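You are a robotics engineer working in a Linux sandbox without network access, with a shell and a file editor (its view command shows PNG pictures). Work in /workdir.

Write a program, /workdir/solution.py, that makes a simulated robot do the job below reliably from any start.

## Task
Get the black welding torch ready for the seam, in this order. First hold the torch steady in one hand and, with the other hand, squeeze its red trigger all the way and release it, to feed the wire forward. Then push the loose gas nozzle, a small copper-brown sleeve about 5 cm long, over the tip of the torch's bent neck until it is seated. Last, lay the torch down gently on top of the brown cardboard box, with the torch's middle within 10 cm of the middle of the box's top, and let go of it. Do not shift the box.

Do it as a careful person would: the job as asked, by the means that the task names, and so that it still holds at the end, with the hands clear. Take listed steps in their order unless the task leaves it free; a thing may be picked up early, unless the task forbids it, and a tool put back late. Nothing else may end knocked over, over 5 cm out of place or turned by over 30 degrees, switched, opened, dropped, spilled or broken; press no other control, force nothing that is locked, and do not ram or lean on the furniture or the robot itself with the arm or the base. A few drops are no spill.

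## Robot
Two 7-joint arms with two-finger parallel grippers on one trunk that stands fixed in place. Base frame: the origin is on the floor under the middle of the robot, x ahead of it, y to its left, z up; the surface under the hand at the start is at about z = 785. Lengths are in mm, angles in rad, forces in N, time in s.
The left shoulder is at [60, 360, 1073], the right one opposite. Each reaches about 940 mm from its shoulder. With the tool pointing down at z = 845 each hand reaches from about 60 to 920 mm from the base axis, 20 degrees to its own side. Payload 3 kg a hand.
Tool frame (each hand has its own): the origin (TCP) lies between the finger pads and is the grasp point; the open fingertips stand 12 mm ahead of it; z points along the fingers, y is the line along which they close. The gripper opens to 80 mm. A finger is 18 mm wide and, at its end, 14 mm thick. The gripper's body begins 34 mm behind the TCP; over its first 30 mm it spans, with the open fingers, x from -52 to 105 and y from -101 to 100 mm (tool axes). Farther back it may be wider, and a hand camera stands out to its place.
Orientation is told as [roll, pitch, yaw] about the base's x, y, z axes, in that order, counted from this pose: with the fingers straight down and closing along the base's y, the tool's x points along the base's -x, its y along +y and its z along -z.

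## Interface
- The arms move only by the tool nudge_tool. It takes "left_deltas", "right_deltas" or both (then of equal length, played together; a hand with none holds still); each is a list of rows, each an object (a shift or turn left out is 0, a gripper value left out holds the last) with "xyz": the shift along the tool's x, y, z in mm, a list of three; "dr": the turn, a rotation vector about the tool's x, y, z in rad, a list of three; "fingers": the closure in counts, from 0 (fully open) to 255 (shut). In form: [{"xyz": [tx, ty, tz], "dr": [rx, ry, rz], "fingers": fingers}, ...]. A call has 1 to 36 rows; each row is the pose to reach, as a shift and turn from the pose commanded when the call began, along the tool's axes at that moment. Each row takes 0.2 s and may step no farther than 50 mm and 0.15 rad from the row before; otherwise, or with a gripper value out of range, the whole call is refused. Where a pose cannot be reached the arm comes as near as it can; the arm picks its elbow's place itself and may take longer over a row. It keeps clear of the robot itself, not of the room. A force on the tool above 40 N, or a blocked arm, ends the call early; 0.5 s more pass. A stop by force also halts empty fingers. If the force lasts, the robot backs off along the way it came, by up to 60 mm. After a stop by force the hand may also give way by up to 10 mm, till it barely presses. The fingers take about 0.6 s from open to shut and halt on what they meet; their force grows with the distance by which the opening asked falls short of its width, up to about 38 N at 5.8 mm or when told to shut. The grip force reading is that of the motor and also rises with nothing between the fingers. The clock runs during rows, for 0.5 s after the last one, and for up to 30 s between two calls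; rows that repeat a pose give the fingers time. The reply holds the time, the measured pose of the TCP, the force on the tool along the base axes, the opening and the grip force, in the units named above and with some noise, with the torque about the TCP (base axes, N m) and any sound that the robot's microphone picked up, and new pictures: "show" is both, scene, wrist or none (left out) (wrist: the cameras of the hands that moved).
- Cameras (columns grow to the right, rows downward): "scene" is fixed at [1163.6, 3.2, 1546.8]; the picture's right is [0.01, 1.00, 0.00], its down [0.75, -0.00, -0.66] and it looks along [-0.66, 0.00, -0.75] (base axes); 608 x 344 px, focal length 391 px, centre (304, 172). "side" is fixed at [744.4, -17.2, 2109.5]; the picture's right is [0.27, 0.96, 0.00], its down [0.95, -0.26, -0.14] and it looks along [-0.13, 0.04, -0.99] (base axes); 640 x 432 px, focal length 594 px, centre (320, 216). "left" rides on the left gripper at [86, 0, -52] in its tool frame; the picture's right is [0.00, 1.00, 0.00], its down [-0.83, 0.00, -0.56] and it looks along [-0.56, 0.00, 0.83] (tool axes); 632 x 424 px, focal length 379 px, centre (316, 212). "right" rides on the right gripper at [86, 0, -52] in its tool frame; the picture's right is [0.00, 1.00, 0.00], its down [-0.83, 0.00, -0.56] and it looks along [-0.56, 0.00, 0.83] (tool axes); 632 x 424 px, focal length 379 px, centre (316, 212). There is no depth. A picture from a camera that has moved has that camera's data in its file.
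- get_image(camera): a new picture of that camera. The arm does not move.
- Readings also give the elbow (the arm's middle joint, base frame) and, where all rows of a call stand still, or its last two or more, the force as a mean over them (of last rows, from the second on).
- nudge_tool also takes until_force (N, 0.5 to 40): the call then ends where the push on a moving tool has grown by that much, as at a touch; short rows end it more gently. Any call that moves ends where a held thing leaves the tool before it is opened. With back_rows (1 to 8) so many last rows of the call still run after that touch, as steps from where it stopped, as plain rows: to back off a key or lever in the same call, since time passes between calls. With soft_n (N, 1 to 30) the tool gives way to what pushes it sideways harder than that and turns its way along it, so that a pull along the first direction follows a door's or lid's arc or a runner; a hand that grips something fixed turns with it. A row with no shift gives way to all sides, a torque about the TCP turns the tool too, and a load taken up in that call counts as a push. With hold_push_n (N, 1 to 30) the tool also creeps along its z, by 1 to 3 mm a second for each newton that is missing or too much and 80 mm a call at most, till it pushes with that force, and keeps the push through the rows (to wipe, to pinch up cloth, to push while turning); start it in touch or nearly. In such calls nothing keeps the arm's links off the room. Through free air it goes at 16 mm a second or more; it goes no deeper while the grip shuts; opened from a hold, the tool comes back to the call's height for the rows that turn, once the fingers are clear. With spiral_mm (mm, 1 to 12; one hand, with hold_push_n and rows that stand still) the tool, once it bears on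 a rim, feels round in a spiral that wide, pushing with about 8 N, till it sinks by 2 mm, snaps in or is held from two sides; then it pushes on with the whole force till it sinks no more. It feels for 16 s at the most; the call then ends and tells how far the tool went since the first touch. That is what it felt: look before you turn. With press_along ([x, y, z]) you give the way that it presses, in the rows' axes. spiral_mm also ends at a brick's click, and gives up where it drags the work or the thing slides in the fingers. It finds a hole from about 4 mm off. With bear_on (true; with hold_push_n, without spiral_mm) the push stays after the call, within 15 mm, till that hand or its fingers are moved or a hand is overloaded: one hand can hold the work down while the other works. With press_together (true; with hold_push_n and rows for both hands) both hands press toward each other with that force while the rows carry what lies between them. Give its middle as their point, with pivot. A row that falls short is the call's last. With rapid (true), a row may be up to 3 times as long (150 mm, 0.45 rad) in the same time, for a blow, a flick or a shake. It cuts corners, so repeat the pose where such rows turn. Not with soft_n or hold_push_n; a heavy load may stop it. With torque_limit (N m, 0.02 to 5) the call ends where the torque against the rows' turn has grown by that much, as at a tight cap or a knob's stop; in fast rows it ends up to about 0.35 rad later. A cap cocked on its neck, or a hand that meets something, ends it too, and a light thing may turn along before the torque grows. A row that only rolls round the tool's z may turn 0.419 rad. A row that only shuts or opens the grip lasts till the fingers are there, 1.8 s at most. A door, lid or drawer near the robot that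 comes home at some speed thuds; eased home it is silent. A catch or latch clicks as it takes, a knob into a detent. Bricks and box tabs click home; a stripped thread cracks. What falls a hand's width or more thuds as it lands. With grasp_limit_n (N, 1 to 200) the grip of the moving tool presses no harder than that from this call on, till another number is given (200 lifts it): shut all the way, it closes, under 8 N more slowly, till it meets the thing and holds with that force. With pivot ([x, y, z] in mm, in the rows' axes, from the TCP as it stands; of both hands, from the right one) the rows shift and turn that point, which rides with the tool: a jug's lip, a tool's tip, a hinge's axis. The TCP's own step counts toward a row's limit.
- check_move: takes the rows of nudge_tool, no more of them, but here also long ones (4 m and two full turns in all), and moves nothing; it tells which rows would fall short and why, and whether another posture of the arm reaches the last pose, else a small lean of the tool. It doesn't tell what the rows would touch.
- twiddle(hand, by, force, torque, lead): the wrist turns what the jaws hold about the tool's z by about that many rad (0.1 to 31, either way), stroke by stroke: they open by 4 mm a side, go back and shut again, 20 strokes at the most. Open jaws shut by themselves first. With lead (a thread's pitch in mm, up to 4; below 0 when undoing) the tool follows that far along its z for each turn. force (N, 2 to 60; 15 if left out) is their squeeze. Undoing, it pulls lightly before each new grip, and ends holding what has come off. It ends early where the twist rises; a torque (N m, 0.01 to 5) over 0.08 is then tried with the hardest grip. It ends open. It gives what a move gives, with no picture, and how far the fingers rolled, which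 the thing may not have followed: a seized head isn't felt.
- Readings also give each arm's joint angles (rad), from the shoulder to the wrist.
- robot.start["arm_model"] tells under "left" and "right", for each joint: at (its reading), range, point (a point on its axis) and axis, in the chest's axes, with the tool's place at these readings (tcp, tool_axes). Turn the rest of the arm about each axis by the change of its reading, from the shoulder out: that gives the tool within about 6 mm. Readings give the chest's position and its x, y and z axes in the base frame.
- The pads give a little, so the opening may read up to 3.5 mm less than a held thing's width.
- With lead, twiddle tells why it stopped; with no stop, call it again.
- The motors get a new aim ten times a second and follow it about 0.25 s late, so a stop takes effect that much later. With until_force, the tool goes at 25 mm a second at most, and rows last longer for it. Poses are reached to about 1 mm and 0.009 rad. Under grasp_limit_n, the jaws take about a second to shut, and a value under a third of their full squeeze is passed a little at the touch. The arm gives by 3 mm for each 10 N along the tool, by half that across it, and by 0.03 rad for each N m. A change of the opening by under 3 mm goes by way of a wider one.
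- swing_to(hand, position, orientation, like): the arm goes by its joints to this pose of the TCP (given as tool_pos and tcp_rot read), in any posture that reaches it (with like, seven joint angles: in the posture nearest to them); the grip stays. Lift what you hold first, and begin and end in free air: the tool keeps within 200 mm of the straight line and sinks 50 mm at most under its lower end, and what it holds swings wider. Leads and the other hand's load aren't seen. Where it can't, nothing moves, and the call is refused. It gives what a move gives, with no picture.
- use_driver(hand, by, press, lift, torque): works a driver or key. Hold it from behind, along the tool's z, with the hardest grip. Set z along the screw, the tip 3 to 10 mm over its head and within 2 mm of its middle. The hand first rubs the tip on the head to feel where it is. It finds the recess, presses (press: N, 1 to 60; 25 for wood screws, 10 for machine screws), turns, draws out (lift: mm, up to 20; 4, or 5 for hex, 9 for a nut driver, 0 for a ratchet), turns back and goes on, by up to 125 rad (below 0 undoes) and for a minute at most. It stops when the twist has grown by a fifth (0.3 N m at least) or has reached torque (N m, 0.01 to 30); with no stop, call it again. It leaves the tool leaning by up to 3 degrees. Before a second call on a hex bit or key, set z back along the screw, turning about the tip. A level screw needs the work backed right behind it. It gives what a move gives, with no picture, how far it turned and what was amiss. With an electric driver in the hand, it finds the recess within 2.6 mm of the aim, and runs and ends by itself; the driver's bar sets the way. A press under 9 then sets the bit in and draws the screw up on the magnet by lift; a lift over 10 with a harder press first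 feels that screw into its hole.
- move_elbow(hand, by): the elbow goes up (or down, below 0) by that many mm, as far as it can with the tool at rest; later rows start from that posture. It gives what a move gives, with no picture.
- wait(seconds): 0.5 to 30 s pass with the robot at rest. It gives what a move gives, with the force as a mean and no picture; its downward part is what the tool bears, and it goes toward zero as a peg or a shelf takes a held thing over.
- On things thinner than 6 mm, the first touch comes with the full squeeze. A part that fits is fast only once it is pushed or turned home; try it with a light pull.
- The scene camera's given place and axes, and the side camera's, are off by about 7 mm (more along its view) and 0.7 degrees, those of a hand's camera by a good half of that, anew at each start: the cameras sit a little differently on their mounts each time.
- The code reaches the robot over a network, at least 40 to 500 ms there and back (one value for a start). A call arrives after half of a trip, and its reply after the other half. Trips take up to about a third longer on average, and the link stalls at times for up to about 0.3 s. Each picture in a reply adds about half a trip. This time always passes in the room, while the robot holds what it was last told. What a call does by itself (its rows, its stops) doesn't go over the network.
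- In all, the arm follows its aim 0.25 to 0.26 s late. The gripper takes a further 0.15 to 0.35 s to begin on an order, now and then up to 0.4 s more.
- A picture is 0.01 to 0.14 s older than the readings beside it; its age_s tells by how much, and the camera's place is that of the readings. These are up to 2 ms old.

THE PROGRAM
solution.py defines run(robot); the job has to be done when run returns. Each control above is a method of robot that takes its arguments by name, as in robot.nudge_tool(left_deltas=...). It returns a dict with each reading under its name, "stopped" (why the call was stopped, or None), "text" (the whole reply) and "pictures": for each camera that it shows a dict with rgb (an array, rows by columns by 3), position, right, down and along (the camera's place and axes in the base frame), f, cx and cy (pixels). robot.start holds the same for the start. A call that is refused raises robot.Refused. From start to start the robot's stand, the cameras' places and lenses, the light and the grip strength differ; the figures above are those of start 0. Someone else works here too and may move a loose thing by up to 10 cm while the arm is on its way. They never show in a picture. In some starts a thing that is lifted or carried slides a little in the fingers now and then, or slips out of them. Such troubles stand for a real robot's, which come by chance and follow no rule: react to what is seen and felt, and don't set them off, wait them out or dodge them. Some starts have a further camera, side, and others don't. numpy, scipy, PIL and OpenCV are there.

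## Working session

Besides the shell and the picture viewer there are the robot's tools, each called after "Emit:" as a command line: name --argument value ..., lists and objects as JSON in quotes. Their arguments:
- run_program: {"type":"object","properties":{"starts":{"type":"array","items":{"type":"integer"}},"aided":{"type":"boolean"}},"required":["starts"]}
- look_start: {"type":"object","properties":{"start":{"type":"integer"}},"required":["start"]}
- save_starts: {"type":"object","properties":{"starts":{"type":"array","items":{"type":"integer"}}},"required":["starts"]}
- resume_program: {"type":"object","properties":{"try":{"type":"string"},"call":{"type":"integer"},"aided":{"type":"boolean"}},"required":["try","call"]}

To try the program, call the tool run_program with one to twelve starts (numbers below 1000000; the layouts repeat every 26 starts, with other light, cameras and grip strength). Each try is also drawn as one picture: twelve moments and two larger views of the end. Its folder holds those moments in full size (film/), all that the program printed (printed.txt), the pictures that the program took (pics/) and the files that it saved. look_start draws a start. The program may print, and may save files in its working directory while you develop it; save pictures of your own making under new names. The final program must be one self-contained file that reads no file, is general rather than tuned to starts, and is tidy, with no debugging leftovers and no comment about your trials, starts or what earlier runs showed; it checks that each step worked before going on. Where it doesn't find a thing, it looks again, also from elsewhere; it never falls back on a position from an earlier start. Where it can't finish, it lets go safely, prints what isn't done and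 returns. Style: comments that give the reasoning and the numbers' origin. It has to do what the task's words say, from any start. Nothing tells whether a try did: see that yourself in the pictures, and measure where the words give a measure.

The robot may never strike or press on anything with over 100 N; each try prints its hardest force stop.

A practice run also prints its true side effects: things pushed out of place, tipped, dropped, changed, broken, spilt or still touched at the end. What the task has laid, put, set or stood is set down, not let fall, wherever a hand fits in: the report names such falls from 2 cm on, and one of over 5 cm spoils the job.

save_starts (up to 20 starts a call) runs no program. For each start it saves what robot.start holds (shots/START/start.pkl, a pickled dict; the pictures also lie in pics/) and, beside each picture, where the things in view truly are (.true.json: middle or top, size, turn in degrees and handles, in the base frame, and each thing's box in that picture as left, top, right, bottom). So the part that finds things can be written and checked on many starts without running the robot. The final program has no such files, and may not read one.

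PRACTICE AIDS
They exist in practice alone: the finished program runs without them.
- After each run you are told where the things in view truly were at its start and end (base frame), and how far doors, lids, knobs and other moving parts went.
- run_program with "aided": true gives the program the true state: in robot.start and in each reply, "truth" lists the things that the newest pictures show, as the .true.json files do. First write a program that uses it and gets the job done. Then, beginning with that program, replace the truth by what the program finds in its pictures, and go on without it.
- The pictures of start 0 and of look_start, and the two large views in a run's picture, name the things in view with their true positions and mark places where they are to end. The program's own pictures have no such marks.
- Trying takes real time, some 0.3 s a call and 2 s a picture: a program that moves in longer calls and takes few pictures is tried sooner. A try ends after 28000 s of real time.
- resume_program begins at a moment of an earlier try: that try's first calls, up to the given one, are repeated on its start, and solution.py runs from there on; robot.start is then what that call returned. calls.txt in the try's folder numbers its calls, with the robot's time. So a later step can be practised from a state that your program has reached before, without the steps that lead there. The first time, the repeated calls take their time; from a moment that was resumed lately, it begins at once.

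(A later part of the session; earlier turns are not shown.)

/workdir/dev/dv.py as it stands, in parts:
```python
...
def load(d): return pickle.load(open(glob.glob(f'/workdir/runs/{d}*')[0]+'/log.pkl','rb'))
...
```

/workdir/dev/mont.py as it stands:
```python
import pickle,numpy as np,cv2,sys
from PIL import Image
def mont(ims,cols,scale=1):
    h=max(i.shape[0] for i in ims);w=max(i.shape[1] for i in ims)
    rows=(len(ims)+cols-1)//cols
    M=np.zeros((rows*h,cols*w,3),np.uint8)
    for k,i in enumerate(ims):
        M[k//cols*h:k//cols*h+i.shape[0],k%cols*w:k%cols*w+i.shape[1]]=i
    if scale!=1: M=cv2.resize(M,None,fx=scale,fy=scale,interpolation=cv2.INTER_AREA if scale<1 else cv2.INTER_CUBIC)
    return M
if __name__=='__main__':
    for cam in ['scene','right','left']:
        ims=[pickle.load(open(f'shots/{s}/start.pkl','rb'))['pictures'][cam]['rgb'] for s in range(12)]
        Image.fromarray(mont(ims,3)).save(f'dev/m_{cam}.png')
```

```bash
cd /workdir; sed -n 331,800p dev/p6_*.py
```

```text
        pose, sure = refine(NOZZLE, [view], self.nozzle, NOZZLE_MIDDLE, spread)
        say('nozzle check', pose.p - self.nozzle.p, sure)
        if sure < 0.6:
            raise Trouble("the nozzle is no longer where it was")
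        grasp, self.nozzle = grasp.shifted(pose.at(NOZZLE_GRIP * Z) - self.nozzle.at(NOZZLE_GRIP * Z)), pose
        self.take(left, grasp, 40, (14.5, 20), "nozzle")
        held = left.pose.inverse() * self.nozzle
        # The fingers centre the nozzle and lay its axis along their pads.
        mouth = unit(held.R[:, 2] * [1, 0, 1])
        return Pose(held.at(NOZZLE_GRIP * Z) * [1, 0, 1] - NOZZLE_GRIP * mouth, axes(mouth, X))

    def measure_held_nozzle(self, held, view):
        guess = self.left.pose * held
        pose = search(NOZZLE, [view], guess, NOZZLE_GRIP * Z, [1.5, 0.2, 3, 0.005, 0.05, 0.001], (2, 1), 400)
        pose, sure = refine(NOZZLE, [view], pose, NOZZLE_GRIP * Z, [1, 0.3, 3, 0.01, 0.03, 0.001], guess)
        new = self.left.pose.inverse() * pose
        say('held nozzle', held.local(new.at(53 * Z)) - 53 * Z, eul(held.R.T @ new.R), sure)
        if sure < 0.5:
            raise Trouble("the nozzle is not to be seen in the hand")
        return new

    @staticmethod
    def on_tip(torch, held, s):
        """The left tool's pose that has the nozzle on the tip's axis, with its mouth at s."""
        nozzle = Pose(torch.at(tip_line(s + NOZZLE_LENGTH)), axes(-torch.R @ TIP_AXIS, Z))
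        return nozzle * held.inverse()

    def raise_neck(self, at):
        """Takes the torch by the neck, near the tip that is to bear the push, and lifts that tip.

        Returns the torch's pose in the tool's frame.
        """
        right = self.right
        grasp = self.neck_grasp(self.torch, at)
        self.check_torch(right.look(grasp.shifted(100 * Z), fingers=OPEN))
        self.take(right, grasp, 36, (10.5, 16), "neck")
        held = right.pose.inverse() * self.torch
        right.go(self.raised(self.torch) * held.inverse(), step=6, swing=0.04, within=3)
        return held

    @staticmethod
    def raised(torch):
        """The handle's rear stays on the table; 5 degrees put the tip 45 mm over it."""
        rear = -125 * X
        return flat(torch, rear).turned(np.radians(5) * unit(np.cross(torch.R[:, 0], Z)), torch.at(rear))

    def fit_nozzle(self):
        left, right = self.left, self.right
        self.lay_out()
        right.go(right.park)
        self.seek_nozzle()
        held = self.take_nozzle()
        held = self.measure_held_nozzle(held, left.look())
        torch = self.raised(self.torch)
        outward = unit(np.cross(torch.R @ TIP_AXIS, Z)) * face(torch)
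        waiting = self.on_tip(torch, held, 115).shifted(55 * outward + 20 * Z)
        high = np.append(left.pose.p[:2], self.table + 75)
        left.go(Pose(high, left.pose.R), step=10)
        if left.yaw < np.radians(70):
            left.go(Pose(high, tool_axes(left.yaw)), swing=0.08)
            left.go(Pose(np.append(waiting.p[:2], high[2]), tool_axes(np.radians(70), 0.2)), step=15, swing=0.08)
        say('joints', left.reading('joint angles'))
        left.go(waiting, step=15, swing=0.08)
        say('joints', left.reading('joint angles'))
        neck = self.raise_neck(85 if held.R[2, 2] > 0.7 else 70)
        torch = right.pose * neck
        views = [left.look()] + [left.look(self.on_tip(torch, held, 115).shifted(shift), step=15)
                                 for shift in (-35 * outward + 20 * Z, 0 * Z)]
        held = self.measure_held_nozzle(held, views[-1])
        pivot = tip_line(70)
        pose = search(TIP, views, torch, pivot, [3, 3, 3, 0.03, 0.02, 0.02], (4, 2))
        pose, sure = refine(TIP, views, pose, pivot, [4, 4, 4, 0.04, 0.03, 0.03], torch)
        say('tip', pose.at(pivot) - torch.at(pivot), eul(torch.R.T @ pose.R), sure)
        if sure < 0.5:
            raise Trouble("the torch's tip is not to be seen")
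        torch, neck = pose, right.pose.inverse() * pose
        d = torch.R @ TIP_AXIS
        left.go(self.on_tip(torch, held, 104), step=5, within=1)
        base = left.force()
        for s in (80, 72, 64, 56, 50, 46, 43, 40, 38, 36, 34, 32, 30):
            stopped = left.move(self.on_tip(torch, held, s), step=2, until_force=25)
            F = left.force() - base
            now = right.pose * neck
            say('   s', s, 'at %.1f' % ((now.local((left.pose * held).at(53 * Z)) - KNEE) @ TIP_AXIS), 'push %.1f' % (F @ d), 'side', F - d * (F @ d), left.readings['text'].split('\n')[-1][:200])
            if s in (72, 50, 43, 38, 34): left.look()
            if F @ d > 30 or stopped: break
        left.look()
        left.go(left.pose.shifted(8 * d), step=2); say(left.force() - base)
        left.look()
        left.grip(closure(40))
        left.taken_at = None
        left.look()
        left.look(left.pose.shifted(50 * d + 15 * Z), step=10)
        left.go(left.pose.shifted(50 * d + 120 * Z), step=30)
        left.go(left.park, fingers=OPEN)
        self.nozzle = None
        right.move(right.taken_at.shifted(2 * Z), step=4, swing=0.04, until_force=6)
        self.release(right)

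    # ---- third step: onto the carton

    def lay_on_carton(self):
        right = self.right
        self.seek_carton()
        self.seek_torch()
        held = self.take_handle()
        up = face(self.torch)
        # The handle's rear and the nozzle's mouth just fit on the top's diagonal, so the
        # torch can neither tip backward under its cable nor roll onto its trigger.
        rear, front = -100 * X, tip_line(50)
        diagonal = heading(self.carton.R[:, 0]) % (np.pi / 2)
        diagonal = (diagonal + np.pi / 4) % (np.pi / 2)
        goal = lying_torch((rear + front) / 2, self.carton.p + TORCH_AXIS_HEIGHT * Z,
                           diagonal - up * heading(front - rear), up)
        self.lay_torch(held, goal)
        views = [right.look(aim_camera(self.carton.p, 330, tool_axes(yaw, pitch))) for yaw, pitch in ((0.5, 0.0), (-0.5, 0.2))]
        pose, sure = find_torch(views, self.carton.p[2])
        say('final', self.carton.local(pose.at([4, 33, 0])), eul(pose.R), sure)
        self.park()


def run(robot):
    job = Job(robot)
    steps = [(job.survey, "finding the bench"), (job.feed_wire, "feeding the wire"),
             (job.fit_nozzle, "fitting the nozzle"), (job.lay_on_carton, "laying the torch on the box")]
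    for done, (step, name) in enumerate(steps):
        for _ in range(3):
            try:
                step()
                break
            except (Trouble, robot.Refused) as trouble:
                print(f"While {name}: {trouble}"[:130])
                say('TROUBLE', trouble)
                job.let_go()
        else:
            print("Not done:", ", ".join(name for _, name in steps[done:]))
            return
```

```bash
cd /workdir; cat dev/tr.sh; cat dev/show.py; cat dev/dv.py; grep -a "#" runs/020_start202/trace.txt | cut -c1-220; cat runs/020_start202/printed.txt
```

```text
#!/bin/bash
# tr.sh run from to : trace without the picture calls
f=$(ls -d /workdir/runs/$1*|head -1)/trace.txt
awk -v a=${2:-0} -v b=${3:-9999} '$1 ~ /^[0-9]+$/ {n=$1} n>=a && n<=b' $f | grep -av " pic  *$" | sed -e 's/  */ /g' -e 's/, /,/g' -e 's/\[ /[/g' | cut -c1-${4:-190}
import sys,pickle,numpy as np
sys.path.insert(0,'/workdir/dev')
from mont import mont
from PIL import Image
import cv2
L=pickle.load(open(sys.argv[1]+'/log.pkl','rb'))
idx=[int(a) for a in sys.argv[3].split(',')] if len(sys.argv)>3 else range(len(L))
ims=[]
for i in idx:
    im=L[i]['pic']['rgb'].copy(); cv2.putText(im,f"{i} {L[i]['tag']}",(5,16),0,.55,(255,255,0),1,cv2.LINE_AA); ims.append(im)
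Image.fromarray(mont(ims,int(sys.argv[2]),float(sys.argv[4]) if len(sys.argv)>4 else 1)).save('/workdir/dev/v.png')
import sys,pickle,glob,time
sys.path.insert(0,'/workdir/dev')
from mont import mont
from PIL import Image
for f in sorted(glob.glob('/workdir/dev/p[0-9]_*.py')): exec(compile(open(f).read(),f,'exec'))
np.set_printoptions(precision=3,suppress=True,linewidth=170)
def rpy2R(r): return Rotation.from_euler('xyz',r).as_matrix()@DOWN
def toolpose(l,h): return Pose(np.array(l['last'][h+'_tool_pos']),rpy2R(l['last'][h+'_tcp_rot']))
def fingers_(pose,w):
    out=[]
    for s in (1,-1):
        out.append(pose.at([[x,s*y,z] for x in(-14,14) for y in (w/2-4,w/2+19) for z in (17,-14)]+[[x,s*y,-34] for x in (-15,15) for y in (w/2,w/2+32)]))
    return out
def mkview(l,mount=np.zeros(6)):
    h=l['cam']
    return View(l['pic'],mount,fingers_(toolpose(l,h),l['last'][h+'_gripper_width']) if h in('left','right') else ())
def overlay(view,items,scale=1,crop=None):
    im=view.picture['rgb'].copy(); im[view.clear==0]//=2
    im=cv2.resize(im,None,fx=scale,fy=scale,interpolation=cv2.INTER_CUBIC); allp=[]
    for shape,pose in items:
        _,px,n,sh=(a[0] for a in project_outline(shape,view,pose.p[None],pose.R[None]))
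        for q in px[sh]: cv2.circle(im,tuple((((q+.5)*scale-.5)*16).round().astype(int).tolist()),10 if scale<2 else 14,(0,255,0),-1,cv2.LINE_AA,4)
        allp+=list(px[sh])
    if crop and allp:
        c=(np.min(allp,0)+np.max(allp,0))/2*scale
        im=cv2.getRectSubPix(im,crop,tuple(c.round()))
    return im
def save(ims,cols,scale=1): Image.fromarray(mont(ims,cols,scale)).save('/workdir/dev/v.png')

def lv(l):
    h=l['cam'];P=toolpose(l,h);w=l['last'][h+'_gripper_width']
    v=View(l['pic'],l['mount'],[P.at([[x,s*(w/2+y),z] for x in(-11,11) for y,z in((-2,14),(16,14),(-2,-34),(32,-34))]) for s in(1,-1)]);v.tool=P
    return v
def load(d): return pickle.load(open(glob.glob(f'/workdir/runs/{d}*')[0]+'/log.pkl','rb'))
def eul(R): return np.degrees(Rotation.from_matrix(R).as_euler('xyz')).round(1)
  # mount [ 0.61 -2.9   1.84 -8.28  5.38 -8.61] 784.48 1200
  # nozzle [600.11 219.81 837.22] 0.89
  # mount [-1.39 -1.51  0.96 -0.02 -5.64 -0.4 ] 785.49 609
  # carton [790.57  -9.91 854.26] 0.53
  # torch [561.95 -58.15 804.35] [  4.    0.4 130.5] 0.58 edge 440.0
  # seek carton [790.84 -10.2  854.06] [-0.1  0.2  0.1] 0.56
  # seek torch [560.   -56.27 804.17] [ -0.4   0.3 130.4] 0.64
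  # work pose [ 525.   -106.54  803.48] [ 0.  0. 72.]
  # handle grasp [ 602.76 -106.54  806.67] [-12.    0.3 130.4] 6.78
  # check [-2.04 -0.19 -0.2 ] [4.7 0.3 0.2] 0.56
  #       truth w [-0.16, -0.09, 0.98] pivot [524.0, -34.0, 854.0] now -0.0
  #       truth w [-0.16, -0.1, 0.98] pivot [524.0, -34.0, 854.0] now -0.0
  # held [-1.25  0.24  1.17] [-6.2 -7.   3.2] 0.62
  # touch 4.6
  # seek torch [542.56 -45.98 804.11] [-9.2  0.  73.1] 0.75
  # handle grasp [ 511.17 -149.31  804.15] [  0.  -15.   73.1] 94.44
  # check [-0.08  0.18  0.18] [-1.4  0.3 -0.1] 0.69
  #       truth w [0.02, 0.19, 0.98] pivot [518.0, -35.0, 835.0] now -0.0
  #       truth w [0.02, 0.19, 0.98] pivot [518.0, -35.0, 835.0] now -0.0
  # held [2.53 0.8  1.28] [ 0.9 11.6  3. ] 0.74
  # squeeze -30 43.4 True
  #       truth w [-0.05, 0.0, 1.0] pivot [525.0, -37.0, 858.0] now -0.0
  #       truth w [-0.05, 0.0, 1.0] pivot [525.0, -36.0, 859.0] now -0.0
  # held [-2.12  0.59 -1.34] [ 0.9 -0.1 -0.5] 0.63
  # touch 4.76
  # seek carton [790.73 -10.06 854.09] [-0.2  0.2  0.1] 0.65
  # seek torch [538.01 -45.85 804.38] [-8.1  0.4 75.8] 0.74
  # seek nozzle [599.98 220.05 837.37] [180.  -0. 180.] 0.96
  # nozzle rooms [10. 32. 40.  5. 63. 75. 76. 57. 46.]
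  # joints [0.976, 0.356, -0.75, 2.553, -0.431, -0.199, 0.763]
  # nozzle check [ 1.48 -0.01  0.02] 0.87
  # held nozzle [0.13 0.22 0.74] [-0.2  0.1 -0. ] 0.76
  # TROUBLE stopped in row 18 (left hand): the held thing left the tool; the commanded pose is now the measured one
  # seek carton [790.61 -10.17 854.08] [-0.2  0.2  0.1] 0.65
  # seek torch [537.82 -45.89 804.38] [-8.1  0.4 75.8] 0.73
  # seek nozzle [694.35  35.51 793.35] [  16.7  -89.9 -108.5] 0.56
  # seek nozzle [694.31  25.54 793.06] [  13.5  -89.8 -105.4] 0.52
  # seek nozzle [935.1  276.73 837.67] [180.  -0. 180.] 0.56
  # seek nozzle [693.88   2.6  793.67] [-169.8  -89.9  -97.9] 0.42
  # seek nozzle [1141.12 -191.7   837.53] [ 180.   -0. -180.] 0.62
  # seek nozzle [1014.54 -289.91  793.3 ] [   9.5  -89.9 -103. ] 0.9
  # seek nozzle [1015.16 -235.26  793.25] [-177.8  -89.6   84.1] 0.79
  # seek nozzle [549.7  164.36 793.26] [-10.  -89.9 -63.1] 0.89
  # seek nozzle [735.28  82.52 792.51] [  1.  -89.7  -0.1] 0.6
  # seek nozzle [696.47 -87.49 792.94] [ -4.6 -89.8 -84.5] 0.4
  # seek nozzle [919.34 490.76 793.89] [-161.8  -89.8   -3.7] 0.51
  # TROUBLE the nozzle is not to be seen
  # seek carton [790.64 -10.08 854.31] [-0.1  0.2  0. ] 0.66
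  # seek torch [538.16 -45.63 803.81] [-8.2  0.4 75.8] 0.73
  # seek nozzle [694.85  85.38 792.76] [175.1 -89.9 -83.3] 0.56
  # seek nozzle [694.71  17.   792.77] [  10.5  -89.8 -102.5] 0.46
  # seek nozzle [934.24 313.41 837.34] [-180.    0.  180.] 0.5
  # seek nozzle [ 484.85 -222.59  837.6 ] [-180.   -0. -180.] 0.51
  # seek nozzle [1143.15 -190.84  837.55] [-180.   -0.  180.] 0.56
  # seek nozzle [548.25 168.36 793.64] [179.8 -90.  107. ] 0.85
  # seek nozzle [692.89  35.88 793.41] [178.  -89.5  88.1] 0.9
  # seek nozzle [695.78 -25.63 793.14] [  2.5 -89.7 -94.2] 0.26
  # seek nozzle [988.55 240.   837.62] [ 180.    0. -180.] 0.52
  # TROUBLE the nozzle is not to be seen
While fitting the nozzle: stopped in row 18 (left hand): the held thing left the tool; the commanded pose is now the measured one
While fitting the nozzle: the nozzle is not to be seen
While fitting the nozzle: the nozzle is not to be seen
Not done: fitting the nozzle, laying the torch on the box
```

```bash
cd /workdir; grep -an "held nozzle" runs/020_start202/trace.txt; grep -a -B12 -A12 "held nozzle" runs/020_start202/trace.txt | sed -e 's/  */ /g' | cut -c1-260; grep -a -B4 -A32 "held nozzle" runs/020_start203/trace.txt | sed -e 's/  */ /g' | cut -c1-260 | head -120
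```

```text
128:  # held nozzle [0.13 0.22 0.74] [-0.2  0.1 -0. ] 0.76
 89 245.5 l two_views<seek n2 [544.8 196.8 945.5] [ 0 0 21] F [-0.5, 0.2, 1.0] T [0.01, 0.0, -0.02] w 79.8 0.2 pic 
 # seek nozzle [599.98 220.05 837.37] [180. -0. 180.] 0.96
 # nozzle rooms [10. 32. 40. 5. 63. 75. 76. 57. 46.]
 90 248.6 l take_nozzle<fit_nozzle n8 [599.7 220. 949.5] [ 0 -30 0] F [0.6, 0.8, -0.2] T [-0.02, 0.02, 0.03] w 60.1 0.1 
 91 250.9 l take_nozzle<fit_nozzle n7 [571.6 219.5 871.5] [ 0 -30 0] F [-0.7, 0.8, -0.3] T [0.01, -0.04, -0.02] w 60.1 0.0 
 92 252.3 l take_nozzle<fit_nozzle n2 [571.6 219.5 871.7] [ 0 -30 0] F [0.3, -0.3, 0.5] T [0.02, 0.0, 0.0] w 60.1 0.1 pic 
 # joints [0.976, 0.356, -0.75, 2.553, -0.431, -0.199, 0.763]
 # nozzle check [ 1.48 -0.01 0.02] 0.87
 93 255.3 l take<take_nozzle n5 [589.8 220.6 838. ] [ 0 -30 0] F [-0.9, -0.3, -0.9] T [-0.01, -0.02, 0.03] w 40.1 0.0 
 94 257.7 l take<take_nozzle n7 [600.2 219.3 820.1] [ 0 -30 0] F [-0.3, -0.5, 0.5] T [-0.01, 0.02, -0.02] w 40.1 0.0 
 95 259.5 l grip<take n2 [601. 219. 820.] [ 0 -30 0] F [-0.3, -0.2, 0.3] T [-0.03, 0.03, -0.02] w 17.6 24.7 
 96 261.0 l fit_nozzle n2 [601. 219. 820.] [ 0 -30 0] F [0.4, -0.5, 0.2] T [0.03, -0.01, 0.0] w 17.6 24.9 pic 
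 # held nozzle [0.13 0.22 0.74] [-0.2 0.1 -0. ] 0.76
 97 263.6 l fit_nozzle n6 [600.4 219.9 859.8] [ 0 -30 0] F [0.0, -0.1, -0.5] T [-0.01, 0.03, 0.01] w 17.6 24.9 
 98 266.4 l fit_nozzle n9 [600.6 218. 859.2] [0 0 0] F [-0.4, 0.3, -0.2] T [0.0, 0.02, -0.02] w 17.6 25.4 
 99 271.4 l fit_nozzle n18 [525.2 230.2 860.1] [ 0 11 70] F [-0.5, -0.2, 0.3] T [0.03, 0.01, -0.02] w 0.3 19.7 stopped in row 18 (left hand): the held thing left the tool; the commanded pose is now the measured one 
 # TROUBLE stopped in row 18 (left hand): the held thing left the tool; the commanded pose is now the measured one
100 273.2 l grip<release n2 [525.2 230.2 860. ] [ 0 11 70] F [0.0, 0.0, 0.4] T [-0.02, 0.0, -0.02] w 16.0 0.0 
101 275.1 l release<let_go n5 [526.9 236. 889.2] [ 0 11 70] F [-0.2, 0.3, -0.9] T [-0.04, 0.02, 0.02] w 16.0 0.0 
102 277.1 l release<let_go n5 [526. 236.7 970. ] [ 0 11 70] F [-0.9, -0.5, 0.6] T [0.02, 0.01, 0.03] w 16.0 0.1 
103 280.7 l let_go n13 [ 541.5 399.4 1050. ] [0 0 0] F [0.1, 0.6, 0.2] T [-0.01, -0.02, 0.02] w 79.9 0.1 
104 282.1 r let_go n2 [ 539.8 -399.8 1049.6] [0 0 0] F [0.0, 1.2, 0.4] T [-0.01, -0.02, -0.04] w 79.7 0.0 
105 285.4 r two_views<seek n11 [ 685.5 -102.8 1083.8] [ 0 2 41] F [-0.8, 0.1, -0.8] T [-0.02, -0.03, 0.0] w 79.7 0.1 
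106 286.7 r two_views<seek n2 [ 685.5 -102.8 1083.7] [ 0 2 41] F [0.8, -0.3, 0.4] T [0.0, 0.02, 0.03] w 79.7 0.2 pic 
107 290.1 r two_views<seek n11 [ 575.1 50. 1029.7] [ 0 -15 -16] F [0.4, 0.2, -0.2] T [0.02, 0.02, -0.02] w 79.7 0.0 
 97 220.6 l take<take_nozzle n5 [638.9 169.4 837.6] [ 0 -30 0] F [0.5, 0.5, 0.1] T [0.01, 0.01, 0.01] w 39.7 0.0 
 98 222.6 l take<take_nozzle n7 [649.7 170.3 821.3] [ 0 -30 0] F [0.2, 0.2, -0.3] T [-0.03, 0.01, 0.01] w 39.7 0.0 
 99 224.0 l grip<take n2 [649.7 170.3 821.4] [ 0 -30 0] F [-0.2, 0.2, 0.0] T [-0.01, 0.04, -0.01] w 17.3 28.0 
100 225.0 l fit_nozzle n2 [649.7 170.3 821.4] [ 0 -30 0] F [-0.5, 0.4, -0.4] T [0.01, 0.01, 0.01] w 17.3 28.0 pic 
 # held nozzle [ 0.06 -0.2 0.21] [0.1 0. 0. ] 0.76
101 227.0 l fit_nozzle n6 [650.5 170.3 859.1] [ 0 -30 0] F [-0.1, -0.1, 0.5] T [-0.03, -0.02, 0.01] w 0.0 21.6 
102 227.9 l fit_nozzle n9 [650.8 170.7 858.9] [ 0 -30 0] F [0.0, -0.1, 0.0] T [-0.02, 0.05, -0.03] w 0.0 22.2 stopped in row 2 (left hand): the held thing left the tool; the commanded pose is now the measured one 
 # TROUBLE stopped in row 2 (left hand): the held thing left the tool; the commanded pose is now the measured one
103 229.1 l grip<release n2 [650.6 170. 859. ] [ 0 -30 0] F [0.4, 0.0, 0.9] T [0.01, -0.01, 0.0] w 15.9 0.1 
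104 230.7 l release<let_go n5 [636. 169.6 884.5] [ 0 -30 0] F [0.2, 0.3, 0.3] T [-0.01, 0.03, -0.01] w 15.9 0.1 
105 232.3 l release<let_go n5 [635.4 170.7 965.1] [ 0 -30 0] F [0.1, -1.3, 0.1] T [-0.01, -0.01, 0.02] w 15.9 0.0 
106 234.7 l let_go n9 [ 539.5 400.6 1048.6] [0 0 0] F [0.3, 0.0, 0.6] T [0.0, -0.05, 0.0] w 79.9 0.0 
107 235.7 r let_go n2 [ 540.3 -399.5 1050. ] [0 0 0] F [0.8, -0.6, 0.2] T [-0.01, -0.01, 0.03] w 80.0 0.1 
108 238.4 r two_views<seek n10 [ 722.9 -159.6 1077.1] [ 0 -1 39] F [0.4, -0.9, -0.3] T [0.03, 0.01, -0.02] w 80.0 0.0 
109 239.4 r two_views<seek n2 [ 722.8 -159.6 1077.1] [ 0 -1 39] F [0.8, 0.6, 0.7] T [0.0, -0.01, 0.01] w 80.0 0.1 pic 
110 242.3 r two_views<seek n11 [ 617.9 11.2 1020.6] [ 0 -18 -18] F [-0.7, -0.9, 0.3] T [0.03, 0.02, -0.01] w 80.0 0.0 
111 243.3 r two_views<seek n2 [ 618. 11.2 1020.5] [ 0 -18 -18] F [-0.2, -0.4, -1.2] T [0.02, 0.0, 0.0] w 80.0 0.0 pic 
 # seek carton [840.39 -60.76 854. ] [-0.1 -0. -0.1] 0.59
112 246.9 r two_views<seek n13 [ 563.5 -111.5 1025. ] [ 0 17 42] F [0.2, -0.3, -0.2] T [-0.01, -0.01, 0.02] w 80.0 0.1 
113 247.9 r two_views<seek n2 [ 563.4 -111.4 1025.1] [ 0 17 42] F [-1.0, -0.7, -0.9] T [-0.04, 0.01, 0.0] w 80.0 0.1 pic 
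114 250.8 r two_views<seek n11 [ 492. -66.7 1006.2] [ 0 0 -15] F [-0.7, 0.1, 1.1] T [-0.01, 0.02, 0.06] w 80.0 0.1 
115 251.8 r two_views<seek n2 [ 492. -66.7 1006.2] [ 0 0 -15] F [0.2, 0.7, -0.1] T [0.0, -0.01, -0.05] w 80.0 0.1 pic 
 # seek torch [585.92 -92.95 804.26] [-8.3 0.1 75.6] 0.72
116 256.0 r fit_nozzle n11 [ 537.5 -399.5 1048.9] [0 0 0] F [-0.5, -0.2, 0.1] T [-0.03, -0.02, 0.01] w 80.0 0.1 
117 258.5 l two_views<seek n9 [643.4 176.8 955. ] [ 0 17 -37] F [0.5, -1.0, -0.5] T [-0.01, 0.01, 0.0] w 79.9 0.0 
118 259.5 l two_views<seek n2 [643.5 176.8 954.9] [ 0 18 -37] F [0.4, -0.6, 0.7] T [0.01, 0.0, -0.04] w 79.9 0.1 pic 
119 262.4 l two_views<seek n11 [593.6 148.4 950.3] [ 0 0 20] F [-0.1, 0.1, 0.3] T [-0.05, -0.01, 0.01] w 79.9 0.0 
120 263.4 l two_views<seek n2 [593.6 148.4 950.3] [ 0 0 19] F [0.2, -0.3, 0.3] T [-0.04, 0.02, 0.02] w 79.9 0.0 pic 
 # seek nozzle [650.74 170.75 837.45] [-180. -0. 180.] 0.97
 # nozzle rooms [ 9. 32. 39. 5. 61. 75. 77. 58. 46.]
121 266.0 l take_nozzle<fit_nozzle n8 [652. 171. 948.7] [ 0 -30 0] F [-0.1, -0.7, -0.6] T [0.0, -0.01, 0.01] w 59.5 0.2 
122 268.0 l take_nozzle<fit_nozzle n7 [620.5 170.3 872.8] [ 0 -30 0] F [-0.5, -0.6, -0.2] T [-0.01, -0.01, 0.01] w 59.5 0.1 
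123 269.0 l take_nozzle<fit_nozzle n2 [620.6 170.3 873. ] [ 0 -30 0] F [-1.5, 0.1, -0.6] T [0.02, -0.01, -0.01] w 59.5 0.1 pic 
 # joints [0.414, 0.386, -0.197, 2.239, -1.168, 0.052, 1.405]
 # nozzle check [ 0.48 0.06 -0.04] 0.78
124 271.5 l take<take_nozzle n5 [639.8 171.1 838.1] [ 0 -30 0] F [-0.4, 0.3, -0.3] T [-0.02, 0.01, -0.01] w 39.7 0.0 
125 273.5 l take<take_nozzle n7 [651.1 170.7 819.5] [ 0 -30 0] F [0.2, 0.0, 0.0] T [-0.02, 0.0, 0.01] w 39.7 0.1 
126 274.9 l grip<take n2 [651.1 170.7 819.5] [ 0 -30 0] F [0.4, 0.3, 0.0] T [-0.02, -0.03, 0.0] w 17.3 28.3 
127 275.9 l fit_nozzle n2 [651.1 170.7 819.5] [ 0 -30 0] F [0.1, -0.1, -0.1] T [0.02, 0.01, 0.0] w 17.3 28.2 pic 
 # held nozzle [-0.03 0.05 0.2 ] [-0. -0. 0.] 0.73
128 278.1 l fit_nozzle n7 [651.6 170.2 859.4] [ 0 -30 0] F [0.0, 0.1, 0.2] T [-0.01, 0.0, 0.01] w 17.3 28.2 
129 280.6 l fit_nozzle n9 [649.3 170.6 859.3] [0 0 0] F [0.1, 0.2, -0.2] T [-0.03, 0.03, -0.05] w 17.3 27.7 
130 284.8 l fit_nozzle n18 [575.1 182. 859.6] [ 0 11 70] F [0.1, -0.1, -1.4] T [0.0, 0.0, 0.02] w 17.3 28.2 
 # joints [-0.117, 0.365, 0.41, 2.234, 0.094, 0.586, 1.41]
131 289.0 l fit_nozzle n18 [574.7 181. 853.7] [ 1 57 126] F [0.7, -1.3, -0.6] T [0.01, 0.01, -0.01] w 17.3 28.7 
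 # joints [-0.766, 0.632, 1.009, 2.29, 2.115, 0.298, 0.108]
132 292.4 r raise_neck<fit_nozzle n14 [606.7 -10. 903.4] [ 0 0 76] F [-0.1, 0.6, 0.7] T [0.0, 0.0, 0.0] w 80.0 0.1 
133 293.4 r raise_neck<fit_nozzle n2 [606.8 -10.8 903.5] [ 0 0 76] F [0.9, -0.2, -0.2] T [0.02, 0.02, 0.0] w 80.0 0.0 pic 
 # check [ 0.15 0.31 -0.06] [-1.7 0. -0.4] 0.65
134 297.8 r take<raise_neck n8 [607.7 -11. 826.4] [ 0 1 76] F [0.5, -0.3, -0.6] T [0.01, 0.03, 0.01] w 36.8 0.0 
135 299.8 r take<raise_neck n7 [607.6 -11.8 802.9] [ 0 0 76] F [0.3, -0.5, 0.1] T [0.02, -0.03, 0.02] w 36.8 0.1 
136 301.2 r grip<take n2 [607.7 -11.7 802.9] [ 0 0 76] F [1.3, 0.3, 0.1] T [-0.03, 0.01, -0.01] w 13.3 27.5 
137 303.2 r raise_neck<fit_nozzle n7 [606.3 -11.8 822.6] [ 8 -5 75] F [-2.5, -1.1, -3.3] T [-0.06, -0.15, -0.05] w 13.4 27.8 
138 304.2 l fit_nozzle n2 [574.8 181.5 853.6] [ 1 57 126] F [-0.2, -0.9, -0.6] T [0.01, -0.02, 0.0] w 17.3 27.6 pic 
139 306.7 l fit_nozzle n9 [500.6 129.9 854.8] [ 0 57 126] F [0.1, 0.5, -0.4] T [0.01, 0.0, -0.02] w 17.3 28.4 
140 307.7 l fit_nozzle n2 [500.6 130. 854.8] [ 0 57 126] F [-0.5, 0.5, -0.7] T [0.0, -0.01, -0.01] w 17.3 28.5 pic 
141 309.4 l fit_nozzle n5 [528.9 150.5 834.9] [ 0 57 126] F [0.2, 0.2, -0.3] T [0.01, -0.03, 0.02] w 17.3 28.0 
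142 310.4 l fit_nozzle n2 [528.9 150.5 835. ] [ 0 57 126] F [-1.1, 0.0, -0.3] T [0.03, 0.01, -0.01] w 17.3 27.9 pic 
 # held nozzle [0.1 0.14 1.44] [-0.1 0.1 -0. ] 0.65
 # tip [ 0.44 2.41 -9.47] [-0. 0. 1.3] 0.43
 # TROUBLE the torch's tip is not to be seen
143 315.4 l let_go n19 [589.4 160.2 834.4] [ 0 14 63] F [0.1, 0.2, -0.9] T [0.0, 0.03, 0.01] w 17.3 27.7 
144 318.1 l let_go n19 [621.4 164.4 834.5] [ 0 -8 31] F [-0.5, 0.2, -0.1] T [0.0, -0.01, -0.04] w 0.1 22.7 stopped in row 11 (left hand): the held thing left the tool; the commanded pose is now the measured one 
145 320.5 l let_go n9 [650.5 171.4 818. ] [ 0 -30 1] F [-0.3, -0.1, 0.7] T [0.01, 0.02, 0.0] w 0.1 21.9 
146 321.9 l grip<release n2 [650.4 171.2 817.9] [ 0 -30 1] F [0.8, 0.8, 0.4] T [-0.02, 0.02, 0.01] w 15.9 0.1 
147 323.5 l release<let_go n5 [635.7 171. 844.2] [ 0 -30 1] F [0.0, -0.1, -0.5] T [0.03, 0.01, 0.01] w 15.9 0.1 
148 325.1 l release<let_go n5 [636. 170.9 924.5] [ 0 -30 1] F [0.3, 0.3, 0.6] T [-0.01, 0.02, 0.02] w 15.9 0.1 
149 327.6 l let_go n9 [ 539.2 399.1 1048.8] [0 0 0] F [0.8, 0.2, 0.4] T [0.01, 0.01, 0.03] w 79.6 0.0 
150 329.2 r let_go n5 [607.5 -11.6 823.3] [ 0 0 75] F [-0.7, -0.6, -2.4] T [-0.02, -0.05, -0.15] w 13.4 28.2 
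151 331.1 r let_go n7 [607.3 -11.6 804.2] [ 0 0 76] F [-0.5, -1.1, -2.6] T [0.04, -0.09, 0.01] w 13.5 28.3 stopped in row 7 (right hand): the force on the tool changed by as much as was asked; the commanded pose now lies on the row's line, as far along as the 
152 332.4 r grip<release n2 [607.6 -11.5 804.5] [ 0 0 76] F [-0.5, -0.6, 0.1] T [-0.01, 0.01, -0.02] w 29.1 0.0 
153 334.2 r release<let_go n6 [607.6 -11.6 834.8] [ 0 0 76] F [-0.5, -0.1, 0.3] T [0.01, 0.0, 0.01] w 29.1 0.0 
154 335.8 r release<let_go n5 [607.5 -10.7 915.4] [ 0 0 76] F [-0.4, 0.0, 0.2] T [-0.01, -0.02, 0.0] w 29.1 0.1 
155 339.1 r let_go n13 [ 540.2 -399.3 1049.8] [0 0 0] F [0.3, -0.4, 0.2] T [0.0, 0.0, 0.0] w 79.6 0.1 
156 341.9 r two_views<seek n10 [ 722.9 -158.1 1078.9] [ 0 0 39] F [0.3, -0.6, 1.0] T [0.0, 0.03, 0.0] w 79.6 0.1 
157 342.9 r two_views<seek n2 [ 722.8 -158.2 1078.6] [ 0 0 39] F [0.1, -0.6, 0.3] T [-0.01, 0.0, 0.01] w 79.6 0.0 pic 
158 345.8 r two_views<seek n11 [ 619.9 11.9 1020.3] [ 0 -18 -18] F [0.1, 0.6, -1.1] T [-0.01, -0.02, -0.03] w 79.6 0.1 
159 346.8 r two_views<seek n2 [ 619.9 11.8 1020.1] [ 0 -18 -18] F [0.2, 0.1, 0.0] T [-0.05, -0.01, -0.03] w 79.6 0.0 pic 
 # seek carton [840.32 -60.63 854.13] [-0.1 -0. -0.1] 0.59
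160 350.4 r two_views<seek n13 [ 562.4 -112.6 1025.3] [ 0 17 42] F [0.4, -1.4, 0.9] T [0.01, -0.03, 0.0] w 79.6 0.1 
161 351.4 r two_views<seek n2 [ 562.5 -112.6 1025.3] [ 0 17 42] F [-0.3, 0.3, 0.1] T [-0.03, -0.01, 0.02] w 79.6 0.1 pic 
162 354.3 r two_views<seek n11 [ 489.9 -65.9 1006.2] [ 0 0 -15] F [0.1, -0.6, 0.6] T [0.01, -0.03, -0.02] w 79.6 0.1 
163 355.3 r two_views<seek n2 [ 489.9 -65.9 1006.1] [ 0 0 -15] F [0.1, -0.2, -1.1] T [0.01, -0.01, -0.02] w 79.6 0.1 pic 
 # seek torch [586.32 -92.77 803.88] [-8.3 0. 75.3] 0.72
164 359.8 r fit_nozzle n11 [ 541.9 -400.4 1049.7] [0 0 0] F [0.3, 1.0, -0.1] T [-0.03, -0.01, -0.01] w 79.6 0.0 
165 362.3 l two_views<seek n9 [644.4 176.9 958.8] [ 0 17 -37] F [-0.6, -0.4, 0.1] T [0.03, -0.01, -0.01] w 79.6 0.1 
166 363.3 l two_views<seek n2 [645.1 177.2 958.9] [ 0 17 -37] F [-0.4, 0.3, -0.3] T [-0.01, 0.01, 0.03] w 79.6 0.1 pic 
167 366.1 l two_views<seek n11 [594.3 149.1 947.4] [ 0 0 20] F [0.3, -0.7, -1.1] T [-0.01, 0.01, 0.01] w 79.6 0.1 
168 367.1 l two_views<seek n2 [594.3 149.2 947.4] [ 0 0 20] F [-0.3, 0.2, 0.0] T [-0.01, 0.04, -0.04] w 79.6 0.0 pic 
 # seek nozzle [598.62 101.08 793.12] [ 9.6 -89.9 -122. ] 0.9
169 371.2 l two_views<seek n12 [591.5 108.2 958.4] [ 0 17 -41] F [0.4, 0.6, 0.8] T [-0.01, 0.02, 0.03] w 79.6 0.1 
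```

```bash
cd /workdir; ls runs/020_start203 runs/020_start203/film; head -c 1500 runs/020_start203/calls.txt; for r in 013 014 015 016 017 018 019_start202 019_start203; do echo == $r; grep -a "left the tool" runs/$r*/trace.txt runs/$r*/printed.txt 2>/dev/null | cut -c1-230 | head -4; done
```

```text
runs/020_start203:
calls.txt
film
film.png
log.pkl
pics
printed.txt
solution.py
trace.txt

runs/020_start203/film:
00_0s.png
01_24s.png
02_49s.png
03_82s.png
04_105s.png
05_134s.png
06_166s.png
07_208s.png
08_262s.png
09_328s.png
10_411s.png
11_499s.png
1 1.8 s nudge_tool
2 4.0 s nudge_tool
3 6.3 s nudge_tool
4 7.3 s nudge_tool
5 11.0 s nudge_tool
6 12.0 s nudge_tool
7 17.5 s nudge_tool
8 18.5 s nudge_tool
9 23.6 s nudge_tool
10 24.6 s nudge_tool
11 29.4 s nudge_tool
12 32.0 s nudge_tool
13 33.0 s nudge_tool
14 36.7 s nudge_tool
15 37.7 s nudge_tool
16 43.4 s nudge_tool
17 44.4 s nudge_tool
18 47.9 s nudge_tool
19 48.9 s nudge_tool
20 55.9 s nudge_tool
21 56.9 s nudge_tool
22 59.8 s nudge_tool
23 60.8 s nudge_tool
24 64.5 s nudge_tool
25 65.5 s nudge_tool
26 68.4 s nudge_tool
27 69.4 s nudge_tool
28 76.4 s nudge_tool
29 77.4 s nudge_tool
30 81.7 s nudge_tool
31 82.7 s nudge_tool
32 83.7 s nudge_tool
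33 85.8 s nudge_tool
34 87.7 s nudge_tool
35 89.7 s nudge_tool
36 93.5 s nudge_tool
37 96.3 s nudge_tool
38 97.3 s nudge_tool
39 99.6 s nudge_tool
40 100.6 s nudge_tool
41 105.1 s nudge_tool
42 107.2 s nudge_tool
43 109.1 s nudge_tool
44 110.5 s nudge_tool
45 112.4 s nudge_tool
46 114.0 s nudge_tool
47 116.0 s nudge_tool
48 117.0 s nudge_tool
49 119.9 s nudge_tool
50 120.9 s nudge_tool
51 125.7 s nudge_tool
52 126.7 s nudge_tool
53 131.0 s nudge_tool
54 132.0 s nudge_tool
55 134.0 s nudge_tool
56 135.9 s nudge_tool
57 138.4 s nudge_tool
58 141.2 s nudge_tool
59 142.2 s nudge_tool
60 144.5 s nudge_tool
61 145.5 s nudge_tool
62 149.2 s nudge_tool
63 154.2 s nudge_tool
64 155.2 s nudge_tool
65 157.1 s nudge_tool
66 158.5 s nudge_tool
67 160.3 s nudge_tool
68 161.3 s nudge_tool
69 163.2 s nudge_tool
70 165.8 s nudge_tool
71 166.8 s n== 013
== 014
== 015
== 016
== 017
== 018
runs/018_start201/trace.txt:114 236.1 l fit_nozzle             n12 [493.4 177.1 859.5] [ 0 12 70] F [0.1, 0.0, -0.2] T [-0.01, 0.0, -0.02] w 0.1 20.1  stopped in row 12 (left hand): the held thing left the tool; the commanded pose
runs/018_start201/printed.txt:Trouble: the left hand stopped: stopped in row 12 (left hand): the held thing left the tool; the commanded pose is now the measured one
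== 019_start202
== 019_start203
```

```bash
cd /workdir; python3 - <<'E'
import pickle
for r in ('020_start202','020_start203'):
    L=pickle.load(open(f'runs/{r}/log.pkl','rb'))
    print(r,[(i,l['tag'].split('<')[0]) for i,l in enumerate(L)])
E
grep -a "#" runs/020_start203/trace.txt | tail -22 | cut -c1-150
```

```text
020_start202 [(0, '4 survey'), (1, '6 survey'), (2, '8 survey'), (3, '10 survey'), (4, '13 survey'), (5, '15 survey'), (6, '17 survey'), (7, '19 survey'), (8, '21 two_views'), (9, '23 two_views'), (10, '25 two_views'), (11, '27 two_views'), (12, '29 take_handle'), (13, '37 measure_held_torch'), (14, '39 measure_held_torch'), (15, '47 two_views'), (16, '49 two_views'), (17, '51 take_handle'), (18, '57 measure_held_torch'), (19, '59 measure_held_torch'), (20, '68 measure_held_torch'), (21, '70 measure_held_torch'), (22, '78 two_views'), (23, '80 two_views'), (24, '82 two_views'), (25, '84 two_views'), (26, '87 two_views'), (27, '89 two_views'), (28, '92 take_nozzle'), (29, '96 fit_nozzle'), (30, '106 two_views'), (31, '108 two_views'), (32, '110 two_views'), (33, '112 two_views'), (34, '115 two_views'), (35, '117 two_views'), (36, '119 two_views'), (37, '121 two_views'), (38, '123 two_views'), (39, '125 two_views'), (40, '127 two_views'), (41, '129 two_views'), (42, '131 two_views'), (43, '133 two_views'), (44, '135 two_views'), (45, '137 two_views'), (46, '139 two_views'), (47, '141 two_views'), (48, '143 two_views'), (49, '145 two_views'), (50, '147 two_views'), (51, '149 two_views'), (52, '151 two_views'), (53, '153 two_views'), (54, '155 two_views'), (55, '157 two_views'), (56, '164 two_views'), (57, '166 two_views'), (58, '168 two_views'), (59, '170 two_views'), (60, '173 two_views'), (61, '175 two_views'), (62, '177 two_views'), (63, '179 two_views'),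 (64, '181 two_views'), (65, '183 two_views'), (66, '185 two_views'), (67, '187 two_views'), (68, '189 two_views'), (69, '191 two_views'), (70, '193 two_views'), (71, '195 two_views'), (72, '197 two_views'), (73, '199 two_views'), (74, '201 two_views'), (75, '203 two_views'), (76, '205 two_views'), (77, '207 two_views')]
020_start203 [(0, '4 survey'), (1, '6 survey'), (2, '8 survey'), (3, '10 survey'), (4, '13 survey'), (5, '15 survey'), (6, '17 survey'), (7, '19 survey'), (8, '21 two_views'), (9, '23 two_views'), (10, '25 two_views'), (11, '27 two_views'), (12, '29 take_handle'), (13, '38 measure_held_torch'), (14, '40 measure_held_torch'), (15, '48 two_views'), (16, '50 two_views'), (17, '52 take_handle'), (18, '59 measure_held_torch'), (19, '61 measure_held_torch'), (20, '71 measure_held_torch'), (21, '73 measure_held_torch'), (22, '82 two_views'), (23, '84 two_views'), (24, '86 two_views'), (25, '88 two_views'), (26, '91 two_views'), (27, '93 two_views'), (28, '96 take_nozzle'), (29, '100 fit_nozzle'), (30, '109 two_views'), (31, '111 two_views'), (32, '113 two_views'), (33, '115 two_views'), (34, '118 two_views'), (35, '120 two_views'), (36, '123 take_nozzle'), (37, '127 fit_nozzle'), (38, '133 raise_neck'), (39, '138 fit_nozzle'), (40, '140 fit_nozzle'), (41, '142 fit_nozzle'), (42, '157 two_views'), (43, '159 two_views'), (44, '161 two_views'), (45, '163 two_views'), (46, '166 two_views'), (47, '168 two_views'), (48, '170 two_views'), (49, '172 two_views'), (50, '174 two_views'), (51, '176 two_views'), (52, '178 two_views'), (53, '180 two_views'), (54, '182 two_views'), (55, '184 two_views'), (56, '186 two_views'), (57, '188 two_views'), (58, '190 two_views'), (59, '192 two_views'), (60, '194 two_views'), (61, '196 two_views'), (62, '198 two_views'), (63, '200 two_views'),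 (64, '202 two_views'), (65, '204 two_views'), (66, '206 two_views'), (67, '208 two_views'), (68, '210 two_views'), (69, '212 two_views'), (70, '214 two_views'), (71, '216 two_views'), (72, '218 two_views'), (73, '220 two_views'), (74, '222 two_views'), (75, '224 two_views')]
  # check [ 0.15  0.31 -0.06] [-1.7  0.  -0.4] 0.65
  # held nozzle [0.1  0.14 1.44] [-0.1  0.1 -0. ] 0.65
  # tip [ 0.44  2.41 -9.47] [-0.   0.   1.3] 0.43
  # TROUBLE the torch's tip is not to be seen
  # seek carton [840.32 -60.63 854.13] [-0.1 -0.  -0.1] 0.59
  # seek torch [586.32 -92.77 803.88] [-8.3  0.  75.3] 0.72
  # seek nozzle [598.62 101.08 793.12] [   9.6  -89.9 -122. ] 0.9
  # seek nozzle [592.58 103.64 793.39] [176.4 -89.5  64.8] 0.51
  # seek nozzle [598.78 100.75 792.96] [  18.1  -89.8 -130.4] 0.91
  # seek nozzle [592.94 103.79 793.04] [-177.1  -89.8   58.4] 0.52
  # seek nozzle [599.33 100.63 793.51] [174.  -89.8  75.4] 0.58
  # seek nozzle [618.9 150.2 793.5] [ 175.9  -89.7 -112.3] 0.46
  # seek nozzle [598.4  101.35 793.52] [175.2 -90.   71.4] 0.75
  # seek nozzle [593.06 103.55 793.16] [-47.9 -89.9 -63.3] 0.6
  # seek nozzle [594.86 -14.36 837.57] [-180.    0.  180.] 0.48
  # seek nozzle [793.95 414.33 793.98] [176.5 -89.7 -83.7] 0.77
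  # seek nozzle [1124.48  579.52  793.94] [-179.1  -89.7 -108.4] 0.84
  # seek nozzle [1138.7   515.06  793.  ] [ 13.9 -89.9  70.9] 0.61
  # seek nozzle [1027.21  379.59  793.56] [178.1 -89.9 179.9] 0.74
  # seek nozzle [969.08 190.33 837.37] [-180.   -0. -180.] 0.59
  # seek nozzle [1010.41  -60.07  793.63] [  4.3 -89.8 -98.1] 0.67
  # TROUBLE the nozzle is not to be seen
```

```bash
cd /workdir; python3 dev/show.py runs/020_start203 3 37,39,40,41,46,47,48,49,50 0.85
```

```text
(no output)
```

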